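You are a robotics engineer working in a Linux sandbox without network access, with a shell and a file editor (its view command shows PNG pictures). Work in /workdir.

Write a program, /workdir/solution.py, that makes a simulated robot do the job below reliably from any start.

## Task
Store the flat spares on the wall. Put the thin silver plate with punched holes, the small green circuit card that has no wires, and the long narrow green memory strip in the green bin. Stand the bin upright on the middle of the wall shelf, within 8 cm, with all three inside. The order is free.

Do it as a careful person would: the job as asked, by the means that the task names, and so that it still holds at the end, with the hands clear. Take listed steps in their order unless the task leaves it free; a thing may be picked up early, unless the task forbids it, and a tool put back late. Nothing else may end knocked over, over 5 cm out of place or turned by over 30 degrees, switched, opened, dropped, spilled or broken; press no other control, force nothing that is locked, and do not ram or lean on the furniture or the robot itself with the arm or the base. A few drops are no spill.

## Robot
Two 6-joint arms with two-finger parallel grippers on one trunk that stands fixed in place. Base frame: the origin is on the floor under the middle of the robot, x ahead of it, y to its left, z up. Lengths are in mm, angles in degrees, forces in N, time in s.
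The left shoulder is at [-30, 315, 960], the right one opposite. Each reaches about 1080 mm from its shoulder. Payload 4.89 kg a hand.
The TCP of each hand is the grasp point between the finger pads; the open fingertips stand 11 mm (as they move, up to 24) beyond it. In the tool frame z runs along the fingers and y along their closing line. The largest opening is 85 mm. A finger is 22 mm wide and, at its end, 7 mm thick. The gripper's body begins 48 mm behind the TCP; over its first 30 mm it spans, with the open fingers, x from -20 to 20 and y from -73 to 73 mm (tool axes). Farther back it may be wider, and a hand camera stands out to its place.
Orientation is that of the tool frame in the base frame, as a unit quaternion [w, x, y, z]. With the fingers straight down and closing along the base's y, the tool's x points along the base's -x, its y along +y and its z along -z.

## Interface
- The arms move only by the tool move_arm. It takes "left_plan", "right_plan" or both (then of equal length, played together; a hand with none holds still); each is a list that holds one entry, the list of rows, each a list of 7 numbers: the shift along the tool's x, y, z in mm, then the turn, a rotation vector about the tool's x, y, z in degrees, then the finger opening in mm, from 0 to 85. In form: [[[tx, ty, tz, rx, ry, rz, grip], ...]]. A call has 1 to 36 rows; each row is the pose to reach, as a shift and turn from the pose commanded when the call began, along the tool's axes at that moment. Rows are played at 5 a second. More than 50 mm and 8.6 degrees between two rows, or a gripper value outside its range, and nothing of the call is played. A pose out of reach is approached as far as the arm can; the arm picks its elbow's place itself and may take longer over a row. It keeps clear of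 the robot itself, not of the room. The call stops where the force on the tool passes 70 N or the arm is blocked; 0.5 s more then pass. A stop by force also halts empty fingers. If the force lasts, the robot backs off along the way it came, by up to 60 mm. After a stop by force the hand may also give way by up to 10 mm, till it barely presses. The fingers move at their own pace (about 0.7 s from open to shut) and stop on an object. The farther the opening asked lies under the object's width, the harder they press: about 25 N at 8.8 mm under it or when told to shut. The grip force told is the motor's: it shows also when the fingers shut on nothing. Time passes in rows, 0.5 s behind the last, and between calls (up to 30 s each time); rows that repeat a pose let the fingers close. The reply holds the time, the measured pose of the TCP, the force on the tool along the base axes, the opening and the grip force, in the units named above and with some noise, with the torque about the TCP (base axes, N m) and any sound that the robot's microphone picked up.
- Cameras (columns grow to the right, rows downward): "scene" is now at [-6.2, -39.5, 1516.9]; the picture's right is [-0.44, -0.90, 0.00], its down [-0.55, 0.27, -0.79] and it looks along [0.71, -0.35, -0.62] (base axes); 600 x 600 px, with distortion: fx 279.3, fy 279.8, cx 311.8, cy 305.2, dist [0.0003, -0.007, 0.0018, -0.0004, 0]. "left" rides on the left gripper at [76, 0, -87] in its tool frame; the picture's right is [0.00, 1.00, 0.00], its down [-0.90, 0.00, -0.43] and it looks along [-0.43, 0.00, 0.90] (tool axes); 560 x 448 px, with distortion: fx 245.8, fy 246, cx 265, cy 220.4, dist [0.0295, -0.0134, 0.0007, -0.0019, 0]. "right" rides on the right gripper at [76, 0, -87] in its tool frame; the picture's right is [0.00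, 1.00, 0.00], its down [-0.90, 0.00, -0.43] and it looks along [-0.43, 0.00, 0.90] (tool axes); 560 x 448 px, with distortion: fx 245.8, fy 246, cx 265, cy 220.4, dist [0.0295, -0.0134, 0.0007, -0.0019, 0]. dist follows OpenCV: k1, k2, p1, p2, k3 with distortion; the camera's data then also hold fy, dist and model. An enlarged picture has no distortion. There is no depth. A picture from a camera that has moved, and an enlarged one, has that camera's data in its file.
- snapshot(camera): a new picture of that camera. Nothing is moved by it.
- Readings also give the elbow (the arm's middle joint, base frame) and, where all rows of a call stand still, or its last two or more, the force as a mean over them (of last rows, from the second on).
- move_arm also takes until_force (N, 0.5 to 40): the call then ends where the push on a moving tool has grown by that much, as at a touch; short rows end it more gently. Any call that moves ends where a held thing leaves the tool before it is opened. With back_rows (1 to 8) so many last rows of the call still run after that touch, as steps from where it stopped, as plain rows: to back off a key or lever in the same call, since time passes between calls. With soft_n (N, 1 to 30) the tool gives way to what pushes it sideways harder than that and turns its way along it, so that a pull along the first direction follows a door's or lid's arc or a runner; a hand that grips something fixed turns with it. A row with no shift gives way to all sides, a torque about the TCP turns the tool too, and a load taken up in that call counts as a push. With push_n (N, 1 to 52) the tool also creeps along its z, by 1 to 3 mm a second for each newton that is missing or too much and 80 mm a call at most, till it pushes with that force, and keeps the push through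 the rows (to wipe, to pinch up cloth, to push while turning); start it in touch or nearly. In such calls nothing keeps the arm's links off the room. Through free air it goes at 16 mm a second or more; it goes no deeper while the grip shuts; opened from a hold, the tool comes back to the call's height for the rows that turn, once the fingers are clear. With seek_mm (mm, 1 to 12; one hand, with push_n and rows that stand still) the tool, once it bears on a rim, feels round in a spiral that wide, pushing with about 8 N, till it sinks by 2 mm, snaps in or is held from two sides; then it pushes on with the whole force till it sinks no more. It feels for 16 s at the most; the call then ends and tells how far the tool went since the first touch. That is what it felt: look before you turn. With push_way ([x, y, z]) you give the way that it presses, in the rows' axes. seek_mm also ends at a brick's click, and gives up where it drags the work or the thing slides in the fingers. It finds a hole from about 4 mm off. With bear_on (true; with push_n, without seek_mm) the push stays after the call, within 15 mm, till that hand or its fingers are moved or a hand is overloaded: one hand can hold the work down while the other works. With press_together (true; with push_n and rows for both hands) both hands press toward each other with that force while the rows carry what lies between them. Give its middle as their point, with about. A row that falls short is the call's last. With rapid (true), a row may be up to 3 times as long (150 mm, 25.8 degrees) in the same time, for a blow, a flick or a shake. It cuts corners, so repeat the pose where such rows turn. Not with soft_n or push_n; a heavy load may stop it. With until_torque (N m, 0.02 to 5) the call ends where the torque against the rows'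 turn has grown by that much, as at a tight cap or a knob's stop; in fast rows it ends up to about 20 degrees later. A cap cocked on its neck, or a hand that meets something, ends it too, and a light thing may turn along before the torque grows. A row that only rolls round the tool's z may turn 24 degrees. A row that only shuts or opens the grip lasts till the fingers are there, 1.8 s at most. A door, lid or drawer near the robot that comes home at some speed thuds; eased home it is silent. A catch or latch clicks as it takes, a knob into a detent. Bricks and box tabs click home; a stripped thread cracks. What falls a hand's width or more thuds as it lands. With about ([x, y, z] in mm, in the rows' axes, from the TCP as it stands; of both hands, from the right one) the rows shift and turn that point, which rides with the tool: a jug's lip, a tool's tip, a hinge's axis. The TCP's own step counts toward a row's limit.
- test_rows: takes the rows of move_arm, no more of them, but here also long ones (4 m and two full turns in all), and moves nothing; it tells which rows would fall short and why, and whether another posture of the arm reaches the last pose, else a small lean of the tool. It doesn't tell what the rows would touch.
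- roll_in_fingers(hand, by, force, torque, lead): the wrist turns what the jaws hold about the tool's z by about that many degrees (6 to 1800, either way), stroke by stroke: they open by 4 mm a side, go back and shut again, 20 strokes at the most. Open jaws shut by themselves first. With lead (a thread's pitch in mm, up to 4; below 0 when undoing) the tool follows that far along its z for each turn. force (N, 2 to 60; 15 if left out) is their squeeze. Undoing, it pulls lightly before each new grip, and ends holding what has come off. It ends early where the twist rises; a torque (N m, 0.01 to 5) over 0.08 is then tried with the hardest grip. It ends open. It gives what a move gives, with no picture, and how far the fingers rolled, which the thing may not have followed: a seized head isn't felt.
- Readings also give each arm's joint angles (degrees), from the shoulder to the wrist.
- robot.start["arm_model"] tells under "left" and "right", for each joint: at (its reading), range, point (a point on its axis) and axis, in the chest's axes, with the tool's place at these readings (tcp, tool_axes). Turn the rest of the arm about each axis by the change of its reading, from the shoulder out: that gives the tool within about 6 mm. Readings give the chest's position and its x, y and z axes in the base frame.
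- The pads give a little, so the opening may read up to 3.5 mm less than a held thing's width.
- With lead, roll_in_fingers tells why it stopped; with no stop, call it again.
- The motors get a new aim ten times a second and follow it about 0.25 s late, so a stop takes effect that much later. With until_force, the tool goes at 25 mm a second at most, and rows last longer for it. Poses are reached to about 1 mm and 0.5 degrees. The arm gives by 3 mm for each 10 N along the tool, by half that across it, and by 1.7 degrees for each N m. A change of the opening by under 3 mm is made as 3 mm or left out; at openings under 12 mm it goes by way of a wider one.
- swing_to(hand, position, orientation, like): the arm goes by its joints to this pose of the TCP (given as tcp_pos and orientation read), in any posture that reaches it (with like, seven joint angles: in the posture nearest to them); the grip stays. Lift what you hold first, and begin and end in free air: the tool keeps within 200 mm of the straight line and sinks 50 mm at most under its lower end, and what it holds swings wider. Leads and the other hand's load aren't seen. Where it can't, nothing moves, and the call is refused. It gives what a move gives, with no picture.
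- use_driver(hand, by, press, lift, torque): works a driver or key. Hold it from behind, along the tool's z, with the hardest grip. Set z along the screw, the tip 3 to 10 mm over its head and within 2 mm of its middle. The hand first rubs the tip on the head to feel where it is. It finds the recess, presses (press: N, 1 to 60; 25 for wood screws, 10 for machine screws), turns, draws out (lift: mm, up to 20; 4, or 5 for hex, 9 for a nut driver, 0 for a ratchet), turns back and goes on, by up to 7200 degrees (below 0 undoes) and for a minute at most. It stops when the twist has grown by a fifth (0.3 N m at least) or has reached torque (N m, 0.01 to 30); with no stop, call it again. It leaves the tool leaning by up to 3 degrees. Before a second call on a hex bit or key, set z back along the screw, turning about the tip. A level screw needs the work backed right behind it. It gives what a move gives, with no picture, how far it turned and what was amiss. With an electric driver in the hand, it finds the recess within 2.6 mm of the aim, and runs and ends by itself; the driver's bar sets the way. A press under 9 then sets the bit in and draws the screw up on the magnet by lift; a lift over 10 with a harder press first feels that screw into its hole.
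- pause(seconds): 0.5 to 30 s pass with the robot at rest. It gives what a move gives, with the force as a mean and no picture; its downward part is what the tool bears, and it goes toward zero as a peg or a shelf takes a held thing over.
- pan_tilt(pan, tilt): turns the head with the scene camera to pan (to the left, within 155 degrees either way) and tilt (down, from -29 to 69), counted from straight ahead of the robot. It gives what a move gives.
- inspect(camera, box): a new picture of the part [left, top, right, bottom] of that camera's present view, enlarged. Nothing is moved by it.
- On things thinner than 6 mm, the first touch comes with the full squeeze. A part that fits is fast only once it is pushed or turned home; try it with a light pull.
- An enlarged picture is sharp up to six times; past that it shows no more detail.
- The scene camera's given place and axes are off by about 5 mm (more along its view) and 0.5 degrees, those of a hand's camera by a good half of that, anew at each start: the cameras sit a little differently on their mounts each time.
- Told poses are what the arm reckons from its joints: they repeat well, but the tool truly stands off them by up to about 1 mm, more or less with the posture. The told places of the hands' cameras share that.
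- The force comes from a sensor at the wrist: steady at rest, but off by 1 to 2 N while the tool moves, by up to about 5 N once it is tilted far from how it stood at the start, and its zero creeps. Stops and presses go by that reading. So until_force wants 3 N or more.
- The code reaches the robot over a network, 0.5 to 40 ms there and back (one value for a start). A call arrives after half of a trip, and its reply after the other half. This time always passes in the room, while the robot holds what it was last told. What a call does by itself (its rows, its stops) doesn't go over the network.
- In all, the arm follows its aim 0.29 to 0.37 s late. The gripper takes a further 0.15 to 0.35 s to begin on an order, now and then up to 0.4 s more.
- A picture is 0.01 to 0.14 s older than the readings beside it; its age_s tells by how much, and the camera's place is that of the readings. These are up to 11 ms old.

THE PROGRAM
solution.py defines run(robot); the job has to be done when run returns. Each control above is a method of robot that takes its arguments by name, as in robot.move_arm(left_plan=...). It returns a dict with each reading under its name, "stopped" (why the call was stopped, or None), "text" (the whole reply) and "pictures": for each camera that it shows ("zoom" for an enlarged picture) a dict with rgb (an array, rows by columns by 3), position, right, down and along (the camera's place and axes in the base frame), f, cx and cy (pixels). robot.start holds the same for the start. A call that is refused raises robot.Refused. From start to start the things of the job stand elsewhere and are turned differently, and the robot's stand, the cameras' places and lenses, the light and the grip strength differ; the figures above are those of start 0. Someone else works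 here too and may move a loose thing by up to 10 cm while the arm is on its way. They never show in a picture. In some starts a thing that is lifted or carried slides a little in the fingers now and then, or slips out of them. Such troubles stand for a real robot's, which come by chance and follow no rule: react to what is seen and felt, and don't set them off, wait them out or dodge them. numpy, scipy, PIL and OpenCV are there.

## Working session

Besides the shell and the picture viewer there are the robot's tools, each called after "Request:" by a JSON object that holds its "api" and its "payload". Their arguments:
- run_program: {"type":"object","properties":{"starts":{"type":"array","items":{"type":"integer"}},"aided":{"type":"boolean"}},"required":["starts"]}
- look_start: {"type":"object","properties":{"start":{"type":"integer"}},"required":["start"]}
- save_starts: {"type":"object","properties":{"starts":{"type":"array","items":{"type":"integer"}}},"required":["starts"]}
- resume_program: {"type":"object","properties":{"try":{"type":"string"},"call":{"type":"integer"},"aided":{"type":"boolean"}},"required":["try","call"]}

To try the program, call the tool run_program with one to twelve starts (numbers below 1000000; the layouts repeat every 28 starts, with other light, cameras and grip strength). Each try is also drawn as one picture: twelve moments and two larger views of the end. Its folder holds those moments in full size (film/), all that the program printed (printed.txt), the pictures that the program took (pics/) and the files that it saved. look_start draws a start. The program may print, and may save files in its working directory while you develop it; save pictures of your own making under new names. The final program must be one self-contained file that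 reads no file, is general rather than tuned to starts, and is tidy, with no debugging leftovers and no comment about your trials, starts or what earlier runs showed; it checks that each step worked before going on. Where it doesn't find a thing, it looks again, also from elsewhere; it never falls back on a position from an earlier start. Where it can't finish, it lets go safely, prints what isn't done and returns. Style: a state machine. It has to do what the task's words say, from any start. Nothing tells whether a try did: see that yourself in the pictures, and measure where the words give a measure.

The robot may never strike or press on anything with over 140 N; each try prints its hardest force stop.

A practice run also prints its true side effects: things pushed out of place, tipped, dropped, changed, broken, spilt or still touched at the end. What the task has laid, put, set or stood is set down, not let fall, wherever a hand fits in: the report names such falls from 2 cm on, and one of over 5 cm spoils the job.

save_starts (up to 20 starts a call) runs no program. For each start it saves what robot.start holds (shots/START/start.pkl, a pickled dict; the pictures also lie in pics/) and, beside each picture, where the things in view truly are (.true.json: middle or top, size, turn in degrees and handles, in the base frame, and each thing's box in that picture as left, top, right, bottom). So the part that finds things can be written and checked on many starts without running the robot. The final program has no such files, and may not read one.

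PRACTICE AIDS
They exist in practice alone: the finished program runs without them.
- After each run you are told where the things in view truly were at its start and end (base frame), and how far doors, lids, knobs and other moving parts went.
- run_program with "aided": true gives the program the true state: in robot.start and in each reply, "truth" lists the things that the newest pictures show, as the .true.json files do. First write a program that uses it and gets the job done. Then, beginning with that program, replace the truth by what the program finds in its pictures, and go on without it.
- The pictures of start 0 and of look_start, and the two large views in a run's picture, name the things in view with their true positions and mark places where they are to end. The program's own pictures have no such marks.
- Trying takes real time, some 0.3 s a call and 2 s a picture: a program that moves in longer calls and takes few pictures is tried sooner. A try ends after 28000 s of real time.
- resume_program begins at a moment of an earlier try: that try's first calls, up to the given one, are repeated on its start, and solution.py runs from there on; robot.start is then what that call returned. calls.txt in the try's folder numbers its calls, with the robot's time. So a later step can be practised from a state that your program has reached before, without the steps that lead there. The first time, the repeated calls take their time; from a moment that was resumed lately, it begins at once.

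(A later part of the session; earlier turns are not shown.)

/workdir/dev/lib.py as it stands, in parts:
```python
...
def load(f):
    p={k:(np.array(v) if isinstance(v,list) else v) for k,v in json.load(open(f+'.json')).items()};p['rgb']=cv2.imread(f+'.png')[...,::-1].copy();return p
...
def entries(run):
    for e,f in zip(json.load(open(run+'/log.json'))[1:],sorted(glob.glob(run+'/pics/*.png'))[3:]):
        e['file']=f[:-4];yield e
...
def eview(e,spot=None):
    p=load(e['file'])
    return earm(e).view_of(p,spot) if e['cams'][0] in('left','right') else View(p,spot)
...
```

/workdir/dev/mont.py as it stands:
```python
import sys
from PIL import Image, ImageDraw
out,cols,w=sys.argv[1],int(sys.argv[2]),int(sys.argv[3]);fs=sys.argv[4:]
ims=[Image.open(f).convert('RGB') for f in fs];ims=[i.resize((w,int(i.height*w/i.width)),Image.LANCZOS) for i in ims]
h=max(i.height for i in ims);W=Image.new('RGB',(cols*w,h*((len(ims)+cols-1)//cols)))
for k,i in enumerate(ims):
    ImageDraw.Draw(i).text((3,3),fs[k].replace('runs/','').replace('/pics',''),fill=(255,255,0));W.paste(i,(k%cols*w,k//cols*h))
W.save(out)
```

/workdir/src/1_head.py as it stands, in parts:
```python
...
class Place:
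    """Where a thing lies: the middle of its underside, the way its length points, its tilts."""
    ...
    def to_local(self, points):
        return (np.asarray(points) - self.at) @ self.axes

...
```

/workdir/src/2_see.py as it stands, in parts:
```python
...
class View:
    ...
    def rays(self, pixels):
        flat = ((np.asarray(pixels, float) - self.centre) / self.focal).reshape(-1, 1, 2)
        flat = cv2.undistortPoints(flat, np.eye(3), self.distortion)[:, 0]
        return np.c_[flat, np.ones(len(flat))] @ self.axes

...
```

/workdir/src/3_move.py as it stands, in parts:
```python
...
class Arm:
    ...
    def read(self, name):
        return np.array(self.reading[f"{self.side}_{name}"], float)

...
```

```bash
cd /workdir && cat src/3_move.py src/4_plan.py
```

```text
# ------------------------------------------------------------------ moving

WIDE_OPEN = 85
PAD_HALF_WIDTH = 11
MOST_ROWS, ROW_TURN = 36, 8.0
TRAVEL_HEIGHT = 160  # of the TCP over the bench: a held part clears the bin's rim


def tip_reach(opening):
    """How far the fingertips stand beyond the TCP: they swing forward on links as they shut."""
    return np.sqrt(57.5 ** 2 - (opening / 2 - 5.7) ** 2) - 33


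def finger_blocks(opening):
    """Convex blocks, as corners in the tool frame, that hold the fingers and their links."""
    half, tip = opening / 2, tip_reach(opening)
    sections = ((PAD_HALF_WIDTH, half, half + 8, tip), (PAD_HALF_WIDTH, half, half + 16, tip - 35),
                (19, half, half + 32, tip - 46), (20, 0, 62 + opening / 10, -75))
    return [np.array([(x, side * y, z) for width, inner, outer, z in pair
                      for x in (-width, width) for y in (inner, outer)])
            for side in (-1, 1) for pair in zip(sections, sections[1:])]


@lru_cache(maxsize=None)
def hand_points(opening):
    """Points, in the tool frame, all over the fingers, the gripper's body, its camera and the wrist."""
    points = [np.linspace(a, b, 6) for block in finger_blocks(opening) for a, b in product(block, block)]
    points += [[radius * heading(angle) + z * UP for angle in range(0, 360, 20)]
               for radius, levels in ((40, range(-80, -180, -15)), (60, range(-180, -320, -20))) for z in levels]
    points.append(list(product((58, 78, 98), (-18, 0, 18), (-80, -100, -120))))
    return np.unique(np.vstack(points).round(), axis=0)


@dataclass(frozen=True)
class Pose:
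    """A pose of the TCP with a level closing line. The wrist leans toward the heading of yaw."""
    at: np.ndarray
    yaw: float
    lean: float

    @classmethod
    def corner_on(cls, point, yaw, lean, opening):
        """The pose that has the low corners of the leaning pads to either side of a point."""
        corner = (-PAD_HALF_WIDTH * np.sign(lean), 0, tip_reach(opening))
        return cls(point - cls(point, yaw, lean).axes @ corner, yaw, lean)

    @property
    def axes(self):
        return turn("ZY", (self.yaw, self.lean)) * (-1, 1, -1)

    def to_base(self, points):
        return self.at + np.asarray(points) @ self.axes.T

    def shifted(self, shift):
        return replace(self, at=self.at + shift)

    def at_height(self, height):
        return self.shifted((height - self.at[2]) * UP)

    def drawn_back(self, distance):
        return self.shifted(-distance * self.axes[:, 2])

    def riding(self, source, target):
        """This pose after the hand has carried a level thing from one place to another."""
        swing = target.yaw - source.yaw
        return Pose(target.at + turn("z", swing) @ (self.at - source.at), self.yaw + swing, self.lean)


def between(start, end, step, pivot=None):
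    """Poses from start to end, a row apart: straight, or swinging round an upright axis at pivot."""
    count = max(np.linalg.norm(end.at - start.at) / step,
                np.hypot(end.yaw - start.yaw, end.lean - start.lean) / ROW_TURN, 1)
    if pivot is not None:
        radii = [np.linalg.norm((pose.at - pivot)[:2]) for pose in (start, end)]
        first = bearing(start.at - pivot)
        swing = wrap(bearing(end.at - pivot) - first)
        count *= 1 + abs(swing) / 180
    poses = []
    for share in np.linspace(0, 1, int(np.ceil(count)) + 1)[1:]:
        at = start.at + share * (end.at - start.at)
        if pivot is not None:
            at[:2] = (pivot + np.interp(share, (0, 1), radii) * heading(first + share * swing))[:2]
        poses.append(Pose(at, start.yaw + share * (end.yaw - start.yaw),
                          start.lean + share * (end.lean - start.lean)))
    return poses


class Kinematics:
    """Closed-form joint angles of one arm, elbow up and wrist outward."""

    def __init__(self, model, chest):
        base, shoulder, _, elbow, wrist1, wrist2, wrist3 = np.array(model["point"], float)
        across = np.array(model["axis"][1], float)
        self.base = base + chest
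        self.upper_arm = np.linalg.norm(elbow - shoulder)
        self.forearm = np.linalg.norm(np.cross(wrist1 - elbow, across))
        self.side_step = (wrist3 - base) @ across
        self.wrist = np.linalg.norm(wrist3 - wrist2)
        self.hand = np.linalg.norm(np.array(model["tcp"]) - wrist3)

    def slack(self, pose):
        """How many degrees the tightest joint has left at this pose; under 0 if it is out of reach."""
        x, y, z = pose.axes.T
        wrist = pose.at - self.hand * z - self.base
        radius = np.linalg.norm(wrist[:2])
        if radius < 1.5 * abs(self.side_step):
            return -90.0
        swing = bearing(wrist) - np.degrees(np.arcsin(self.side_step / radius))
        across = heading(swing + 90)
        link = np.cross(z, across) / np.linalg.norm(np.cross(z, across))
        out, up = (wrist - self.wrist * link) @ heading(swing), (wrist - self.wrist * link)[2]
        bend = (out ** 2 + up ** 2 - self.upper_arm ** 2 - self.forearm ** 2) / (2 * self.upper_arm * self.forearm)
        elbow = np.degrees(np.arccos(np.clip(bend, -1, 1)))
        roll = np.degrees(np.arctan2(x @ across, y @ across))
        return float(min(elbow - 14, 156 - elbow, 168 - abs(roll), 120 - abs(swing)))

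    def route(self, start, end, step=40):
        """Poses that swing the tool from start to end, turning it the way that the wrist allows."""
        shortest = wrap(end.yaw - start.yaw)
        for swing in (shortest, shortest - 360 * np.sign(shortest)):
            poses = between(start, replace(end, yaw=start.yaw + swing), step, self.base)
            if min(map(self.slack, poses)) > min(-2, self.slack(start) - 1):
                return poses
        return None


class Blocked(Exception):
    """A move through what should have been free air didn't get to its end."""


class Arm:
    """One arm and its hand: moves, readings and pictures."""

    def __init__(self, robot, side):
        self.robot, self.side, self.reading = robot, side, robot.start
        self.kinematics = Kinematics(robot.start["arm_model"][side], np.array(robot.start["chest position"]))
        self.opening = WIDE_OPEN
        outward = 60 if side == "left" else -60
        self.rest = Pose(self.kinematics.base + 320 * heading(outward) + 400 * UP, outward, 0)

    def read(self, name):
        return np.array(self.reading[f"{self.side}_{name}"], float)

    @property
    def axes(self):
        return Rotation.from_quat(np.roll(self.read("orientation"), -1)).as_matrix()

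    @property
    def pose(self):
        x, y, z = self.axes.T
        return Pose(self.read("tcp_pos"), bearing(y) - 90, float(np.degrees(np.arctan2(x[2], -z[2]))))

    def holds(self, width):
        """Whether the fingers press on something about that wide."""
        return (self.read("finger_force") > 4
                and max(width - 3.5, width / 3) < self.read("gripper_width") < width + 4)

    def rows(self, poses):
        at, axes = self.read("tcp_pos"), self.axes
        return [[*((pose.at - at) @ axes).tolist(),
                 *Rotation.from_matrix(axes.T @ pose.axes).as_rotvec(degrees=True).tolist(),
                 float(self.opening)] for pose in poses]

    def play(self, rows, **options):
        """Play rows; True if nothing stopped them."""
        self.reading = self.robot.move_arm(**{f"{self.side}_plan": [rows]}, **options)
        return not self.reading["stopped"]

    def follow(self, poses, **options):
        """Go through the poses, settling at the end of each call; True if nothing stopped the tool."""
        for first in range(0, len(poses), MOST_ROWS - 1):
            rows = self.rows(poses[first:first + MOST_ROWS - 1])
            if not self.play(rows + rows[-1:], **options):
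                return False
        return True

    def line_to(self, target, step):
        start = self.pose
        return between(start, replace(target, yaw=start.yaw + wrap(target.yaw - start.yaw)), step)

    def is_at(self, target):
        return np.linalg.norm(self.pose.at - target.at) < 6

    def move(self, target, step=25, **options):
        """Go straight to the target; True if the tool got there."""
        return self.follow(self.line_to(target, step), **options) and self.is_at(target)

    def travel(self, target, step=40):
        """Swing to the target; True if the tool got there."""
        poses = self.kinematics.route(self.pose, target, step)
        return poses is not None and self.follow(poses) and self.is_at(target)

    def can_visit(self, targets):
        """Whether the arm gets through these poses in turn without meeting the robot itself."""
        path, most = [self.pose], MOST_ROWS // len(targets)
        for target in targets:
            leg = self.kinematics.route(path[-1], target)
            if leg is None:
                return False
            path += leg[::-int(np.ceil(len(leg) / most))][::-1]
        return "fall short" not in self.robot.test_rows(**{f"{self.side}_plan": [self.rows(path[1:])]})["text"]

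    def lower_to_touch(self, expected, leeway, force=4):
        """Sink till something bears the tool, creeping within leeway of where that is expected.

        Gives how far above the expected pose the touch came, or None if there was none.
        """
        poses = self.line_to(expected.at_height(min(expected.at[2] + leeway, self.pose.at[2])), 20)
        poses += between(poses[-1], poses[-1].at_height(expected.at[2] - leeway), 1.5)
        return None if self.follow(poses, until_force=force) else self.pose.at[2] - expected.at[2]

    def set_fingers(self, opening, press_down=None):
        """Open or shut the fingers in place, if asked while pressing them down with that force."""
        rows, options = [], {}
        if press_down:
            rows = [[0.0] * 6 + [float(self.opening)]] * 3
            options = dict(push_n=press_down, push_way=(-UP @ self.axes).tolist())
        self.opening = opening
        self.play(rows + [[0.0] * 6 + [float(opening)]] * 3, **options)

    def look(self, bench_spot=None):
        return self.view_of(self.robot.snapshot(camera=self.side)["pictures"][self.side], bench_spot)

    def view_of(self, picture, bench_spot=None):
        """A picture of this hand's camera, with the hand itself left out."""
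        view = View(picture, bench_spot)
        palm = np.array(list(product((-40, 40), (-40, 40), (-68, -85))))
        for block in finger_blocks(self.read("gripper_width")) + [palm]:
            view.hide(self.read("tcp_pos") + block @ self.axes.T)
        view.visible = cv2.erode(view.visible, np.ones((15, 15)))
        return view


# ------------------------------------------------------------------ planning

PART_LEAN = 25      # the pads' corners catch a thin edge, and the hand's camera looks straight down
FINGER_PLAY = 13    # opening beyond a part's width as the fingers go down beside it
RELEASE_PLAY = 6    # the same, as they let go of it in the bin
WALL_OPENING = 32   # as the fingers go over the bin's wall
SHELF_HOP = 35      # of the carried bin over the shelf
SPOT_IN_BIN = {PLATE: 0, STRIP: -8, CARD: 35}


def box_gap(points, place, length, width, height):
    """The least distance of the points from a box that stands at place; under 0 inside it."""
    beyond = abs(place.to_local(points) - height / 2 * UP) - np.array([length, width, height]) / 2
    return float(np.min(np.linalg.norm(np.maximum(beyond, 0), axis=1) + np.minimum(beyond.max(axis=1), 0)))


def gap_inside_bin(points, place):
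    """The least distance from the bin's walls of points that reach into it."""
    u, v, z = place.to_local(points).T
    to_wall = np.minimum(BIN_LENGTH / 2 - abs(u), BIN_WIDTH / 2 - abs(v)) - BIN_WALL
    return float(np.min(np.maximum(to_wall, z - BIN_HEIGHT)))


@dataclass(frozen=True)
class BinCarry:
    """The poses by which one hand takes the bin by an end wall and stands it on the shelf."""
    grip: Pose
    stand: Pose
    to_wall: np.ndarray

    @property
    def approach(self):
        return self.grip.drawn_back(40).shifted(45 * UP)

    @property
    def lifted(self):
        return self.grip.shifted(120 * UP)

    @property
    def over_shelf(self):
        return self.stand.shifted(SHELF_HOP * UP)

    @property
    def before_shelf(self):
        return self.over_shelf.shifted(-(SHELF_DEPTH + 50) * self.to_wall)

    @property
    def clear(self):
        return self.stand.drawn_back(100)

    @property
    def poses(self):
        return [self.approach, self.grip, self.lifted, self.before_shelf, self.over_shelf, self.stand, self.clear]


class World:
    """What has been seen and felt so far."""

    def __init__(self):
        self.bench_height = USUAL_BENCH_HEIGHT
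        self.bench_doubt = 30
        self.bench = BenchMap()
        self.bin = None
        self.shelf = None
        self.lying = {}      # part: its place on the bench
        self.stored = set()  # the parts seen in the bin
        self.shelved = False

    def on_bench(self, point):
        return np.r_[point[:2], self.bench_height]

    def hover(self, pose):
        return pose.at_height(self.bench_height + TRAVEL_HEIGHT)

    def gap(self, points, but=None):
        """The least distance of the points from the shelf, the bin and the loose parts."""
        gaps = [box_gap(points + 100 * UP, self.shelf, SHELF_LENGTH + 40, SHELF_DEPTH + 40, 120)]
        if self.bin:
            gaps.append(box_gap(points, self.bin, BIN_LENGTH, BIN_WIDTH, BIN_HEIGHT))
        gaps += [box_gap(points, replace(place, at=self.on_bench(place.at)), part.length, part.width, part.height)
                 for part, place in self.lying.items() if part != but]
        return min(gaps)


class Planner:
    """Lists the ways to do a step, as (cost, arm, poses to reach, plan)."""

    def __init__(self, world, arms):
        self.world, self.arms = world, arms

    @staticmethod
    def effort(arm, poses):
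        """A cost for working near the joints' limits and for waking an arm; infinite out of reach."""
        slack = min(map(arm.kinematics.slack, poses))
        return np.inf if slack < 0 else max(0, 6 - slack) + 4 * arm.is_at(arm.rest)

    def crowding(self, pose, opening, part):
        """A cost for how tight it is round a hand that is down on the bench; infinite if it won't fit."""
        points = pose.to_base(hand_points(opening))
        gap = self.world.gap(points, but=part)
        low = points[points[:, 2] < self.world.bench_height + BIN_HEIGHT]
        return np.inf if gap < 5 else max(0, 15 - gap) + 8 * (1 - self.world.bench.share(low))

    def lookouts(self, spot, height):
        """Poses that have a hand's camera look straight down at a spot of the bench."""
        for arm, yaw in product(self.arms, range(0, 360, 30)):
            pose = Pose(self.world.on_bench(spot) + height * (UP + 0.35 * heading(yaw)), yaw, PART_LEAN)
            if self.world.gap(pose.to_base(hand_points(WIDE_OPEN))) > 30:
                yield self.effort(arm, [pose]) + abs(wrap(yaw - arm.pose.yaw)) / 45, arm, [pose], pose

    def part_grips(self, part, place):
        """Poses that have the fingers on the bench beside the part's long edges."""
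        opening = part.width + FINGER_PLAY
        for yaw, lean, offset in product((place.yaw, place.yaw + 180), (PART_LEAN, 15, 35), (0, -12, 12)):
            grip = Pose.corner_on(self.world.on_bench(place.at) + offset * heading(yaw), yaw, lean, opening)
            cost = self.crowding(grip, opening, part) + abs(lean - PART_LEAN) / 3 + abs(offset) / 2
            for arm in self.arms if cost < np.inf else ():
                poses = [self.world.hover(grip), grip]
                into_bin = [Pose(self.world.bin.at + 25 * UP, self.world.bin.yaw + end, lean) for end in (0, 180)]
                effort = min(self.effort(arm, poses + [pose, self.world.hover(pose)]) for pose in into_bin)
                yield cost + effort + abs(wrap(yaw - arm.pose.yaw)) / 45, arm, poses, grip

    def part_lays(self, arm, part, ahead):
        """Poses that lay the held part along the bin; its middle lies that far ahead of the TCP."""
        place, lean = self.world.bin, arm.pose.lean
        room = int((BIN_LENGTH - part.length) / 2 - BIN_WALL - 10)
        floor = Pose.corner_on(self.world.on_bench(place.at) + BIN_WALL * UP, 0, lean, part.width).at[2]
        for yaw, spot in product((place.yaw, place.yaw + 180), range(-room, room + 1, 4)):
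            lay = Pose(place.to_base((spot, 0, 0)) - ahead * heading(yaw), yaw, lean).at_height(floor)
            gap = gap_inside_bin(lay.to_base(hand_points(part.width + RELEASE_PLAY) * (1, 0, 1)), place)
            cost = abs(spot - SPOT_IN_BIN[part]) / 10 + max(0, 12 - gap) + abs(wrap(yaw - arm.pose.yaw)) / 45
            poses = [self.world.hover(lay), lay]
            yield cost + self.effort(arm, poses), arm, poses, lay

    def part_slides(self, part, place):
        """(press, end) poses that slide the part under shut fingers to where it can be gripped."""
        goals = []
        for way, distance in product(range(0, 360, 30), (35, 60, 90, 130)):
            goal = replace(place, at=self.world.on_bench(place.at) + distance * heading(way))
            body = goal.to_base(footprint(part.length, part.width, 10) + UP)
            swept = np.vstack([body - back * heading(way) for back in range(0, distance - 20, 10)])
            bare = self.world.bench.share(goal.to_base(footprint(part.length + 20, part.width + 50, 8)))
            if self.world.gap(swept, but=part) > 2:
                goals.append((distance / 30 + 40 * (1 - bare), distance * heading(way), goal))
        goals = [(cost + min((way[0] for way in self.part_grips(part, goal)), default=np.inf), shift)
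                 for cost, shift, goal in sorted(goals, key=lambda goal: goal[0])[:20]]
        for cost, shift in sorted(goals, key=lambda goal: goal[0])[:4]:
            for yaw, lean in product(range(0, 360, 30), (10, 25, 45)):
                press = Pose.corner_on(self.world.on_bench(place.at) + 2 * UP, place.yaw + yaw, lean, 0)
                poses = [self.world.hover(press), press, press.shifted(shift)]
                tight = max(self.crowding(pose, 0, part) for pose in poses[1:])
                for arm in self.arms:
                    turning = abs(wrap(press.yaw - arm.pose.yaw)) / 90 + lean / 20
                    yield cost + tight + turning + self.effort(arm, poses), arm, poses, poses[1:]

    def bin_carries(self):
        """Ways to carry the bin. The hand leans along the gripped wall: that reaches the shelf."""
        place, shelf = self.world.bin, self.world.shelf
        source = Place(self.world.on_bench(place.at), place.yaw)
        to_wall = heading(shelf.yaw + 90)
        leans = [sign * lean for sign in (-1, 1) for lean in range(25, 60, 5)]
        for end, side, lean, about in product((-1, 1), (-90, 90), leans, (0, 180)):
            sine, cosine = np.sin(np.radians(lean)), np.cos(np.radians(lean))
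            depth = 48 * cosine - 20 * abs(sine) - 5  # keeps the gripper's body off the rim
            wall = source.to_base((end * (BIN_LENGTH - BIN_WALL) / 2, 0, BIN_HEIGHT - depth))
            grip = Pose(wall + 6 * sine * heading(place.yaw + side), place.yaw + side, lean)
            carry = BinCarry(grip, grip.riding(source, Place(shelf.at - 4 * to_wall, shelf.yaw + about)), to_wall)
            for arm in self.arms:
                yield abs(abs(lean) - 35) / 5 + self.effort(arm, carry.poses), arm, carry.poses, carry
```

```bash
cd /workdir && cat src/5_job.py dev/trace.py dev/lib.py
```

```text
# ------------------------------------------------------------------ the state machine

class State(Enum):
    SURVEY = auto()
    FIND_BIN = auto()
    CHOOSE = auto()
    FIND_PART = auto()
    APPROACH_PART = auto()
    SLIDE_PART = auto()
    GRIP_PART = auto()
    CARRY_PART = auto()
    LAY_PART = auto()
    CHECK_PART = auto()
    MEASURE_SHELF = auto()
    APPROACH_BIN = auto()
    GRIP_BIN = auto()
    CARRY_BIN = auto()
    STAND_BIN = auto()
    CHECK_BIN = auto()
    RECOVER = auto()
    FINISH = auto()


MOST_VISITS = 10  # of one state for one thing


class Job:
    """Each state is the method of its name: it does one step, checks it and gives the next state."""

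    def __init__(self, robot):
        self.robot = robot
        self.world = World()
        self.arms = [Arm(robot, "left"), Arm(robot, "right")]
        self.planner = Planner(self.world, self.arms)
        self.arm = self.arms[1]  # the one at work
        self.part = None         # the part being stored
        self.plan = None         # handed from a state to the next
        self.misses = 0          # failed grips since the part was last slid
        self.mistaken = []       # (part, place) where a closer look showed something else
        self.given_up = set()

    def run(self):
        state, visits = State.SURVEY, Counter()
        while state:
            visits[state, self.part] += 1
            if visits[state, self.part] > MOST_VISITS:
                state = self.give_up(state)
            try:
                state = getattr(self, state.name.lower())()
            except (Blocked, self.robot.Refused) as trouble:
                print(f"{state.name}: {trouble}")
                state = None if state == State.FINISH else State.RECOVER
        self.report()

    def give_up(self, state):
        if self.part is None or state in (State.RECOVER, State.CHOOSE):
            return State.FINISH
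        self.given_up.add(self.part)
        return State.RECOVER

    def report(self):
        undone = [f"the {part.name} is not in the bin" for part in PARTS if part not in self.world.stored]
        if not self.world.shelved:
            undone.append("the bin does not stand on the middle of the shelf")
        print("Not done: " + "; ".join(undone) if undone else "Done: all three spares are in the bin on the shelf.")

    # ---- shared steps

    def rise(self, arm):
        hover = self.world.hover(arm.pose)
        if arm.pose.at[2] < hover.at[2] - 20 and not (arm.move(hover) or arm.move(hover)):
            raise Blocked(f"the {arm.side} hand can't rise")

    def go(self, arm, pose, opening=WIDE_OPEN):
        """Take an empty hand up and over to a pose."""
        self.rise(arm)
        arm.opening = opening
        if not arm.travel(pose):
            raise Blocked(f"the {arm.side} hand didn't get through")

    def park(self, but=None):
        for arm in self.arms:
            if arm is not but and not arm.is_at(arm.rest):
                self.go(arm, arm.rest)

    def pick(self, ways):
        """The plan of the cheapest way that the robot can go, or None. Its arm is put to work."""
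        ways = sorted((way for way in ways if way[0] < np.inf), key=lambda way: way[0])
        for _, arm, poses, plan in ways[:12]:
            self.park(but=arm)
            if arm.can_visit(poses):
                self.arm = arm
                return plan
        return None

    def look_down_at(self, spot, height):
        pose = self.pick(self.planner.lookouts(spot, height))
        if pose is None:
            return None
        self.go(self.arm, pose)
        return self.arm.look(self.world.on_bench(spot))

    def look_with_head(self, pan, tilt, bench_spot=None):
        self.robot.pan_tilt(pan=float(np.clip(pan, -150, 150)), tilt=float(np.clip(tilt, -25, 65)))
        return View(self.robot.snapshot(camera="scene")["pictures"]["scene"], bench_spot)

    def views_of_bench(self, first_spot):
        """Ever more views of the bench: round a spot, then all along the wall, then from the head."""
        shelf = self.world.shelf
        row = [shelf.to_base((along, -450, 0)) for along in (0, 330, -330, 660, -660)]
        for spot, height in [(first_spot, 300)] + [(spot, 380) for spot in row]:
            view = self.look_down_at(spot, height)
            if view:
                yield view
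        self.park()
        for spot in row[:3]:
            yield self.look_with_head(bearing(spot), 50, self.world.on_bench(spot))

    def note_bin(self, view):
        """Update the bin's place from a view; True if the view shows it."""
        known = self.world.bin
        place = known and fit_bin([view], Place(self.world.on_bench(known.at), known.yaw))
        if not place or place.score < BIN_MATCH:
            place = find_bin(view, self.world.bench_height)
        if not place or place.score < BIN_MATCH:
            return False
        self.world.bin = replace(place, yaw=known.yaw + wrap(place.yaw - known.yaw, 180)) if known else place
        return True

    def note_parts(self, view, parts, middle, radius, least=PART_MATCH):
        """Update the bench's map and the parts' places from a view; gives the parts that it shows."""
        outline = fit_bin([view], self.world.bin)
        view.hide((outline if outline.score > BIN_MATCH else self.world.bin).to_base(bin_corners(4)))
        self.world.bench.update(view, self.world.bench_height)
        seen = {}
        for part in parts:
            place = find_part(view, part, self.world.on_bench(middle), radius)
            if place.score > least:
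                seen[part] = place
        return seen

    def is_mistaken(self, part, place):
        return sum(part == other and place.near(wrong, 25, 20) for other, wrong in self.mistaken) > 1

    # ---- states: getting to know the room

    def survey(self):
        pictures, world = self.robot.start["pictures"], self.world
        views = [arm.view_of(pictures[arm.side]) for arm in self.arms]
        showing = [view for view in views + [View(pictures["scene"])] if self.note_bin(view)]
        if showing:
            world.bin = fit_bin(showing, world.bin, (1, 1, 1, 0.5, 0, 0))
            world.bench_height = world.bin.at[2]
            for view in views:
                for part, place in self.note_parts(view, PARTS, world.bin.at, 600).items():
                    world.lying[part] = max(place, world.lying.get(part, place), key=lambda seen: seen.score)
        self.park()
        pan = self.robot.start["head pan, tilt"][0]
        for sweep, tilt in product((0, -35, 35, -70, 70), (25, 5)):
            world.shelf = find_shelf(self.look_with_head(pan + sweep, tilt), world.bench_height)
            if world.shelf:
                return State.CHOOSE if world.bin else State.FIND_BIN
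        print("The wall shelf is nowhere to be seen.")
        return State.FINISH

    def find_bin(self):
        spot = self.world.bin.at if self.world.bin else self.arm.pose.at
        if any(self.note_bin(view) for view in self.views_of_bench(spot)):
            return State.CHOOSE
        print("The green bin is nowhere to be seen standing on the bench.")
        return State.FINISH

    def choose(self):
        waiting = [part for part in PARTS if part not in self.world.stored | self.given_up]
        self.part, self.misses = next(iter(waiting), None), 0
        if self.part:
            return State.APPROACH_PART if self.part in self.world.lying else State.FIND_PART
        return State.FINISH if self.given_up else State.MEASURE_SHELF

    # ---- states: a part goes into the bin

    def find_part(self):
        world, part = self.world, self.part
        last = world.lying.pop(part, world.bin)
        for view in self.views_of_bench(last.at):
            self.note_bin(view)
            middle = view.on_level([view.centre], world.bench_height)[0]
            place = self.note_parts(view, [part], middle, 500).get(part)
            if place and not self.is_mistaken(part, place):
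                world.lying[part] = place
                return State.APPROACH_PART
        print(f"The {part.name} is nowhere to be seen.")
        self.given_up.add(part)
        return State.CHOOSE

    def approach_part(self):
        world, part = self.world, self.part
        expected = world.lying[part]
        grip = self.pick(self.planner.part_grips(part, expected)) if self.misses < 2 else None
        if grip:
            self.go(self.arm, world.hover(grip))
        view = self.arm.look(expected.at) if grip else self.look_down_at(expected.at, 200)
        place = view and self.note_parts(view, [part], expected.at, 130, CLOSE_MATCH).get(part)
        if not place:
            self.mistaken.append((part, expected))
            return State.FIND_PART
        world.lying[part] = place = fit_part(view, part, place)
        if world.bench_doubt > 12:
            world.bench_height, world.bench_doubt = place.at[2], 12
        if not place.near(expected, 25, 12):
            return State.APPROACH_PART
        if not grip:
            return State.SLIDE_PART
        aligned = Place(world.on_bench(place.at), expected.yaw + wrap(place.yaw - expected.yaw, 180))
        height = Pose.corner_on(aligned.at, 0, grip.lean, part.width + FINGER_PLAY).at[2]
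        self.plan = grip.riding(expected, aligned).at_height(height)
        fits = self.planner.crowding(self.plan, part.width + FINGER_PLAY, part) < np.inf
        return State.GRIP_PART if fits else State.APPROACH_PART

    def slide_part(self):
        place = self.world.lying[self.part]
        plan = self.pick(self.planner.part_slides(self.part, place))
        self.misses = 0
        if plan is None:
            return State.FIND_PART
        arm, (press, end) = self.arm, plan
        self.go(arm, self.world.hover(press), opening=0)
        early = arm.lower_to_touch(press, self.world.bench_doubt + 3)
        if early is not None and early < self.part.height + self.world.bench_doubt:
            start = arm.pose.at
            arm.move(end.at_height(start[2]), step=10, push_n=6, push_way=(-UP @ arm.axes).tolist())
            self.world.lying[self.part] = replace(place, at=place.at + (arm.pose.at - start) * (1, 1, 0))
        self.rise(arm)
        return State.APPROACH_PART

    def grip_part(self):
        world, arm, part, grip = self.world, self.arm, self.part, self.plan
        arm.opening = part.width + FINGER_PLAY
        arm.move(world.hover(grip))
        early = arm.lower_to_touch(grip, world.bench_doubt)
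        if early is not None and early < world.bench_doubt + 5:
            arm.set_fingers(part.width - part.squeeze, press_down=4)
            if arm.holds(part.width):
                world.bench_height, world.bench_doubt = world.bench_height + early, 4
                if arm.move(arm.pose.shifted(15 * UP), step=5) and arm.holds(part.width):
                    return State.CARRY_PART
            arm.set_fingers(part.width + FINGER_PLAY)
        self.misses += 1
        self.rise(arm)
        return State.APPROACH_PART

    def carry_part(self):
        world, arm, part = self.world, self.arm, self.part
        ahead = (world.lying[part].at - self.plan.at) @ heading(self.plan.yaw)
        turned = round((world.lying[part].yaw - self.plan.yaw) / 180) * 180
        arm.move(world.hover(arm.pose), step=20)
        for _ in range(4):
            if not arm.holds(part.width):
                return self.part_lost()
            lay = self.pick(self.planner.part_lays(arm, part, ahead))
            if lay is None:
                raise Blocked("the bin is out of this hand's reach")
            if not arm.travel(world.hover(lay), step=30):
                continue
            view, pose, expected = arm.look(world.bin.at), arm.pose, world.bin
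            below = Pose.corner_on(np.zeros(3), 0, pose.lean, part.width).at[2]
            held = Place(pose.at + ahead * heading(pose.yaw) - below * UP, pose.yaw + turned)
            view.hide(held.to_base(footprint(part.length + 20, part.width + 12, 200)))
            if self.note_bin(view) and world.bin.near(expected, 20, 8):
                self.plan = lay.riding(expected, world.bin).at_height(lay.at[2])
                return State.LAY_PART
        raise Blocked("the bin isn't under the hand")

    def part_lost(self):
        """The part has left the fingers: it is to be looked for under the hand."""
        print(f"The {self.part.name} slipped out of the fingers.")
        self.world.lying[self.part] = Place(self.world.on_bench(self.arm.pose.at), self.arm.pose.yaw)
        return State.FIND_PART

    def lay_part(self):
        world, arm, part, lay = self.world, self.arm, self.part, self.plan
        pile = sum(other.height for other in world.stored)
        arm.move(world.hover(lay))
        early = arm.lower_to_touch(lay.shifted(pile / 2 * UP), 5 + pile / 2)
        if early is None or early > 12 + pile:
            raise Blocked(f"the {part.name} didn't come down on the bin's floor")
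        arm.move(arm.pose.shifted(2 * UP))
        arm.set_fingers(part.width + RELEASE_PLAY)
        self.rise(arm)
        return State.CHECK_PART

    def check_part(self):
        world, part = self.world, self.part
        self.arm.set_fingers(WIDE_OPEN)
        view = self.arm.look(world.bin.at)
        self.note_bin(view)
        place = find_in_bin(view, part, world.bin)
        if place.score < STORED_MATCH:
            return State.FIND_PART
        world.stored.add(part)
        del world.lying[part]
        return State.CHOOSE

    # ---- states: the bin goes onto the shelf

    def measure_shelf(self):
        rough = self.world.shelf
        for away, height in ((310, 210), (380, 230), (340, 150)):
            pose = Pose(rough.to_base((0, -away, height)), rough.yaw + 90, -40)
            if self.pick((self.planner.effort(arm, [pose]), arm, [pose], pose) for arm in self.arms):
                self.go(self.arm, pose)
                shelf = find_shelf(self.arm.look(), self.world.bench_height)
                if shelf and shelf.near(rough, 60, 8):
                    self.world.shelf = shelf
                    return State.APPROACH_BIN
        return State.SURVEY

    def approach_bin(self):
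        expected = self.world.bin
        view = self.look_down_at(expected.at, 260)
        if not (view and self.note_bin(view)):
            return State.FIND_BIN
        if not self.world.bin.near(expected, 30, 180):
            return State.APPROACH_BIN
        self.plan = self.pick(self.planner.bin_carries())
        if self.plan is None:
            print("No grip on the bin reaches the shelf.")
            return State.FINISH
        self.go(self.arm, self.plan.approach, WALL_OPENING)
        return State.GRIP_BIN

    def grip_bin(self):
        arm, carry = self.arm, self.plan
        arm.look()
        if arm.move(carry.grip, until_force=4):
            arm.set_fingers(0)
            arm.look()
            if arm.holds(BIN_WALL) and arm.move(carry.grip.shifted(15 * UP), step=5) and arm.holds(BIN_WALL):
                return State.CARRY_BIN
            arm.set_fingers(WALL_OPENING)
        arm.move(carry.approach)
        return State.APPROACH_BIN

    def carry_bin(self):
        arm, carry = self.arm, self.plan
        if arm.move(carry.lifted, step=20) and arm.travel(carry.before_shelf, step=30) and arm.holds(BIN_WALL):
            arm.look()
            self.robot.snapshot(camera="scene")
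            return State.STAND_BIN
        raise Blocked("the bin didn't get to the shelf")

    def stand_bin(self):
        arm, carry = self.arm, self.plan
        if not arm.move(carry.over_shelf, until_force=6):
            raise Blocked("the bin didn't get over the shelf")
        if arm.lower_to_touch(carry.stand, 15, force=7) is None:
            raise Blocked("no shelf under the bin")
        arm.look()
        arm.set_fingers(WALL_OPENING)
        arm.move(arm.pose.drawn_back(100), step=15)
        return State.CHECK_BIN

    def check_bin(self):
        shelf = self.world.shelf
        place = fit_bin([self.arm.look()], shelf)
        self.world.shelved = place.score > BIN_MATCH and place.near(shelf, 50, 30)
        self.arm.move(self.arm.pose.shifted(-150 * self.plan.to_wall), step=40)
        return State.FINISH

    # ---- states: trouble and the end

    def recover(self):
        self.rise(self.arm)
        return State.FINISH

    def finish(self):
        self.park()
        return None


def run(robot):
    Job(robot).run()


# ---- development trace (not part of the final program)
import json as _json, time as _time
_T={}
def _f(x): return np.round(np.asarray(x,float),1).tolist()
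class _Spy:
    def __init__(s,robot):
        s._r=robot;s.start=robot.start;s.Refused=robot.Refused;s.n=0;s.log=[];s.state='';s._note('start',robot.start)
    def _note(s,name,r):
        t=r.get('truth') or []
        t=t['things'] if isinstance(t,dict) else t
        t={x['name']:x for x in t if x['name'] in ('port plate','memory module','scrap card','board bin','parts shelf')}
        _T.update(t)
        if 'left_tcp_pos' in r: s.last={k:v for k,v in r.items() if k.startswith(('left_','right_'))}
        if r.get('pictures'):
            s.log.append(dict(n=s.n,state=s.state,cams=list(r['pictures']),truth=t,reading=s.last))
            _json.dump(s.log,open('log.json','w'))
    def __getattr__(s,name):
        def call(**k):
            s.n+=1;r=getattr(s._r,name)(**k);s._note(name,r)
            if name=='move_arm':
                a='left' if 'left_plan' in k else 'right'
                extra=[l[:110] for l in r['text'].split('\n') if not l.startswith(('time','left_','right_','chest','head','left joints','right joints'))]
                print(f"     {s.n} t{r['time']} {a[0]} n{len(k[a+'_plan'][0])} {r[a+'_tcp_pos']} F{r[a+'_ft_force']} w{r[a+'_gripper_width']}/{r[a+'_finger_force']}",*extra)
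            elif name=='test_rows':
                if 'short' in r['text']: print('     test',r['text'][:170])
            else: print(f'     {s.n} {name}')
            return r
        return call
_NAMES={PLATE:('port plate',90),STRIP:('memory module',0),CARD:('scrap card',0),'bin':('board bin',90),'shelf':('parts shelf',0)}
def _err(key,p):
    if not p: return 'none'
    o=f"{_f(p.at)} yaw {p.yaw:.1f} score {p.score:.2f}"+(f" tilts {p.pitch:.1f} {p.roll:.1f}" if p.tilt else '')
    t=_T.get(_NAMES[key][0])
    if t:
        c=t.get('top') or [*t['centre'][:2],t['foot_top_z'][0]]
        o+=f" ERR {_f(p.at-c)} {wrap(p.yaw-t['yaw']-_NAMES[key][1],180):.1f} tilt {t.get('tilt')}"
    return o
def _spy_fn(name,key):
    f=globals()[name]
    def g(*a,**k):
        _spy_fn.depth+=1;r=f(*a,**k);_spy_fn.depth-=1
        if not _spy_fn.depth: print('   ',name,'' if key else a[1].name,_err(key or a[1],r))
        return r
    globals()[name]=g
_spy_fn.depth=0
for _n,_k in (('find_part',None),('fit_part',None),('find_in_bin',None),('fit_held',None),('fit_bin','bin'),('find_bin','bin'),('find_shelf','shelf')):
    if _n in globals(): _spy_fn(_n,_k)
def _spy_state(name):
    f=getattr(Job,name)
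    def g(self):
        self.robot.state=f"{name} {self.part.name if self.part else ''}";print('==',self.robot.state,f'cpu {_time.process_time():.0f}');return f(self)
    setattr(Job,name,g)
for _s in State: _spy_state(_s.name.lower())
def run(robot):
    Job(_Spy(robot)).run()
import pickle,json,glob,time,sys,os
exec(''.join(open(f).read() for f in sorted(glob.glob('/workdir/src/[1-5]_*.py'))))
np.set_printoptions(precision=1,suppress=True,linewidth=200)
def load(f):
    p={k:(np.array(v) if isinstance(v,list) else v) for k,v in json.load(open(f+'.json')).items()};p['rgb']=cv2.imread(f+'.png')[...,::-1].copy();return p
NAMES={PLATE:('port plate',90),STRIP:('memory module',180),CARD:('scrap card',0),'bin':('board bin',90)}
def tplace(e,key):
    t=e['truth'].get(NAMES[key][0])
    return t and Place(np.array([*t['centre'][:2],t['foot_top_z'][0]]),t['yaw']+NAMES[key][1])
def entries(run):
    for e,f in zip(json.load(open(run+'/log.json'))[1:],sorted(glob.glob(run+'/pics/*.png'))[3:]):
        e['file']=f[:-4];yield e
def earm(e,side=None):
    a=Arm.__new__(Arm);a.side=side or e['cams'][0];a.reading=e['reading'];return a
def eview(e,spot=None):
    p=load(e['file'])
    return earm(e).view_of(p,spot) if e['cams'][0] in('left','right') else View(p,spot)
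def gray(a): return np.repeat((np.clip(a,0,1)*255).astype(np.uint8)[...,None],3,2).copy()
```

```bash
cd /workdir && ls runs/ && ls runs/008_start3 runs/008_start3/pics && grep -n "shelf" runs/008_start3/printed.txt && python3 - <<'E'
import json
L=json.load(open('runs/008_start3/log.json'))
for i,e in enumerate(L): print(i,e['n'],e['state'],e['cams'])
print(json.dumps(L[0]['truth'],indent=0)[:1500])
E
```

```text
003_start1
004_start2
005_start2
007_start2
008_start0
008_start1
008_start3
008_start4
008_start5
008_start6
runs/008_start3:
calls.txt
film
film.png
log.json
pics
printed.txt
solution.py

runs/008_start3/pics:
000_left.json
000_left.png
000_right.json
000_right.png
000_scene.json
000_scene.png
005_scene.json
005_scene.png
009_left.json
009_left.png
019_left.json
019_left.png
023_left.json
023_left.png
033_left.json
033_left.png
036_left.json
036_left.png
046_left.json
046_left.png
055_left.json
055_left.png
067_right.json
067_right.png
077_right.json
077_right.png
085_right.json
085_right.png
089_right.json
089_right.png
099_right.json
099_right.png
107_right.json
107_right.png
110_right.json
110_right.png
114_right.json
114_right.png
117_right.json
117_right.png
120_right.json
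120_right.png
125_right.json
125_right.png
126_scene.json
126_scene.png
18:    find_shelf  [848.7, -179.9, 1223.9] yaw -88.4 score 0.00 ERR [-51.3, 0.1, 25.9] 1.6 tilt None
149:== measure_shelf  cpu 15
152:    find_shelf  [869.9, -180.0, 1213.8] yaw -90.0 score 0.00 ERR [-30.1, 0.0, 15.8] -0.0 tilt None
172:STAND_BIN: no shelf under the bin
176:Not done: the bin does not stand on the middle of the shelf
0 0  ['scene', 'right', 'left']
1 4 survey  ['scene']
2 7 approach_part silver plate ['left']
3 15 find_part silver plate ['left']
4 18 approach_part silver plate ['left']
5 26 approach_part silver plate ['left']
6 29 approach_part silver plate ['left']
7 37 carry_part silver plate ['left']
8 44 check_part silver plate ['left']
9 54 approach_part memory strip ['right']
10 62 carry_part memory strip ['right']
11 69 check_part memory strip ['right']
12 72 approach_part circuit card ['right']
13 80 carry_part circuit card ['right']
14 87 check_part circuit card ['right']
15 90 measure_shelf  ['right']
16 93 approach_bin  ['right']
17 96 grip_bin  ['right']
18 99 grip_bin  ['right']
19 103 carry_bin  ['right']
20 104 carry_bin  ['scene']
{
"port plate": {
"name": "port plate",
"centre": [
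522.0,
85.0,
761.0
],
"size": [
48.0,
158.0,
3.0
],
"yaw": 160.0,
"tilt": 0,
"foot_top_z": [
760.0,
763.0
]
},
"board bin": {
"name": "board bin",
"centre": [
430.0,
-170.0,
802.0
],
"size": [
150.0,
200.0,
85.0
],
"yaw": 0.0,
"tilt": 0,
"foot_top_z": [
760.0,
845.0
]
},
"scrap card": {
"name": "scrap card",
"centre": [
506.0,
-331.0,
766.0
],
"size": [
85.0,
55.0,
13.0
],
"yaw": 158.0,
"tilt": 0,
"foot_top_z": [
760.0,
773.0
]
},
"memory module": {
"name": "memory module",
"centre": [
412.0,
-454.0,
761.0
],
"size": [
133.0,
30.0,
2.0
],
"yaw": 16.0,
"tilt": 0,
"foot_top_z": [
760.0,
762.0
]
},
"parts shelf": {
"name": "parts shelf",
"top": [
900.0,
-180.0,
1198.0
],
"size": [
560.0,
180.0
],
"yaw": -90.0
}
}
```

```bash
cd /workdir && python3 dev/mont.py /tmp/m.png 2 900 runs/008_start3/pics/005_scene.png runs/008_start3/pics/110_right.png
```

```text
(no output)
```

View /tmp/m.png

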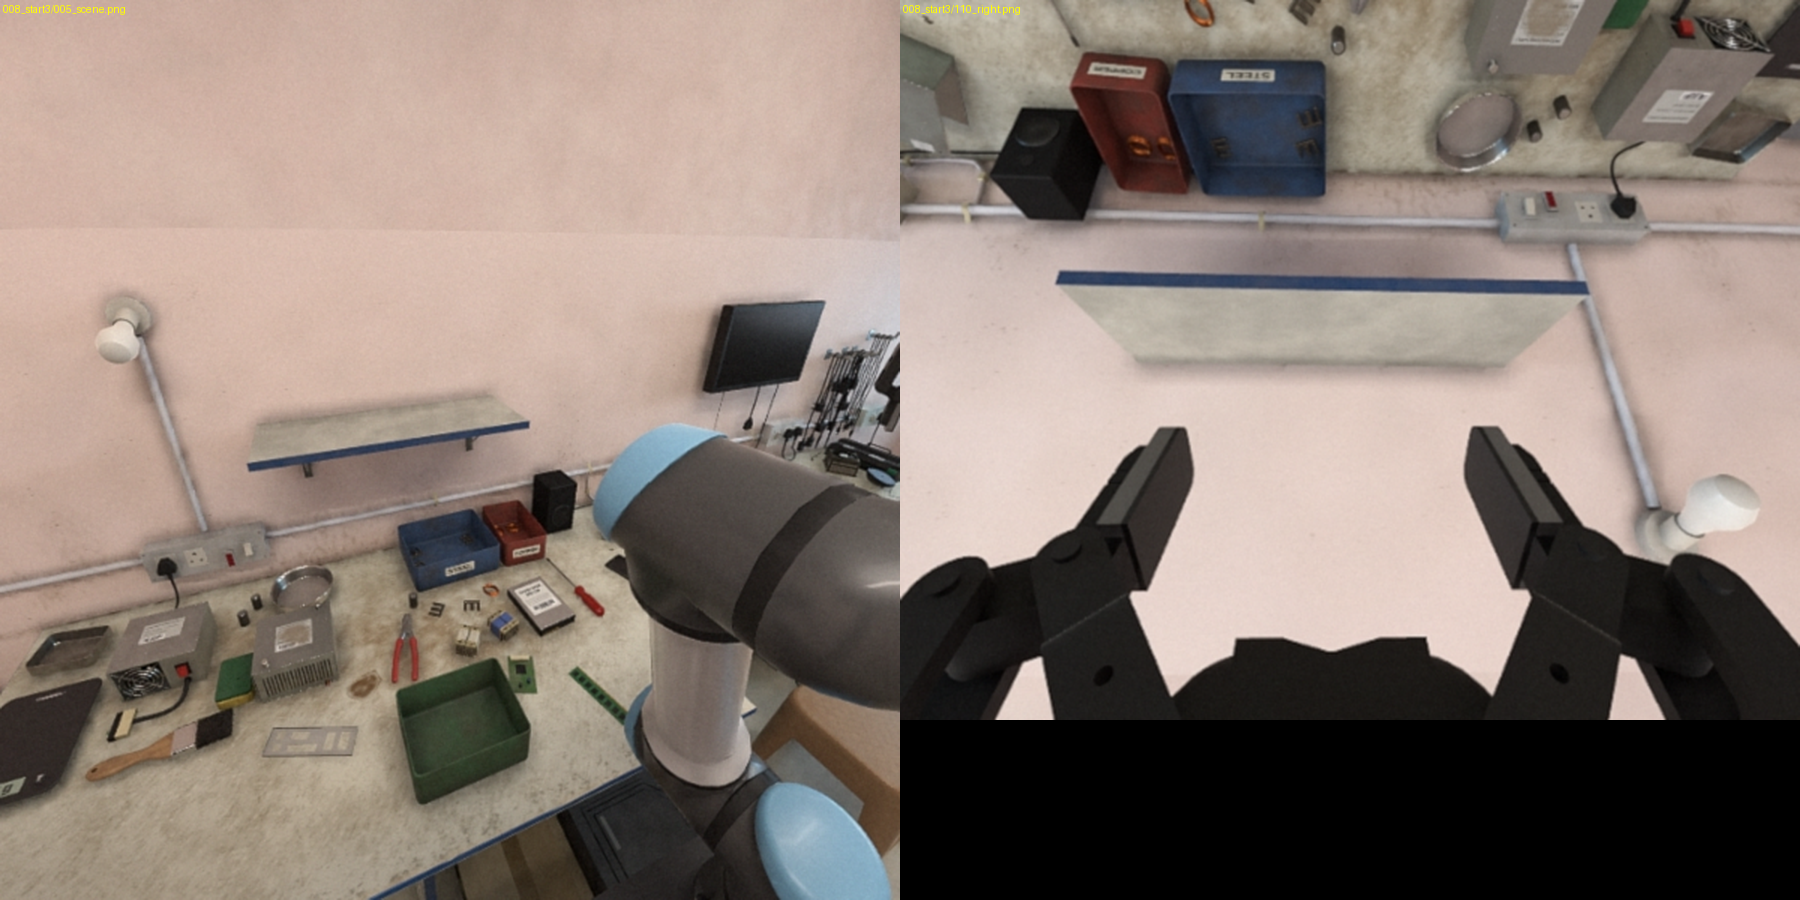

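```bash
cd /workdir && cat > /tmp/t.py <<'E'
exec(open('/workdir/dev/lib.py').read())
def ends(view):
    mask = ((view.blue > 0.45) & (view.light < -0.5) & (view.visible > 0)).astype(np.uint8)
    count, labels, stats, _ = cv2.connectedComponentsWithStats(mask)
    out=[]
    for label in range(1,count):
        if stats[label,2]<80: continue
        pixels = np.argwhere(labels == label)[:, ::-1].astype(float)
        middle = pixels.mean(axis=0)
        along = np.linalg.svd(pixels - middle, full_matrices=False)[2][0]
        run = (pixels - middle) @ along
        out.append(view.rays(middle + np.outer([run.min(), run.max()], along)))
    return out
for run in ['008_start3','008_start4','008_start6','007_start2']:
    run='runs/'+run
    sh=json.load(open(run+'/log.json'))[0]['truth'].get('parts shelf')
    for e in entries(run):
        sh=e['truth'].get('parts shelf',sh)
        if e['state'].startswith(('survey','measure')):
            v=eview(e);P=Place(np.array(sh['top']),sh['yaw'])
            for r in ends(v):
                pts=v.position+r*(1189-v.position[2])/r[:,2:]
                l=P.to_local(pts)
                if abs(l[:,1]).max()<200: print(run,e['state'],l.ravel(),np.linalg.norm(l[0]-l[1]))
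E
python3 /tmp/t.py
```

```text
runs/008_start3 survey  [ 316.7  -72.1   -9.  -288.   -89.2   -9. ] 604.8894280082719
runs/008_start3 measure_shelf  [ 297.2  -97.3   -9.  -298.7  -97.3   -9. ] 595.9460244272416
runs/008_start4 survey  [ 294.7  -93.1   -9.  -295.2  -99.1   -9. ] 589.9616726070007
runs/008_start4 measure_shelf  [ 295.7 -101.9   -9.  -296.1 -102.2   -9. ] 591.7791634571657
runs/008_start6 survey  [ 294.   -88.7   -9.  -303.7  -97.2   -9. ] 597.7822847661977
runs/008_start6 measure_shelf  [ 296.   -98.5   -9.  -295.3  -99.3   -9. ] 591.2835437828804
runs/007_start2 survey  [ 291.6  -75.3   -9.  -305.5  -89.2   -9. ] 597.2256584668899
```

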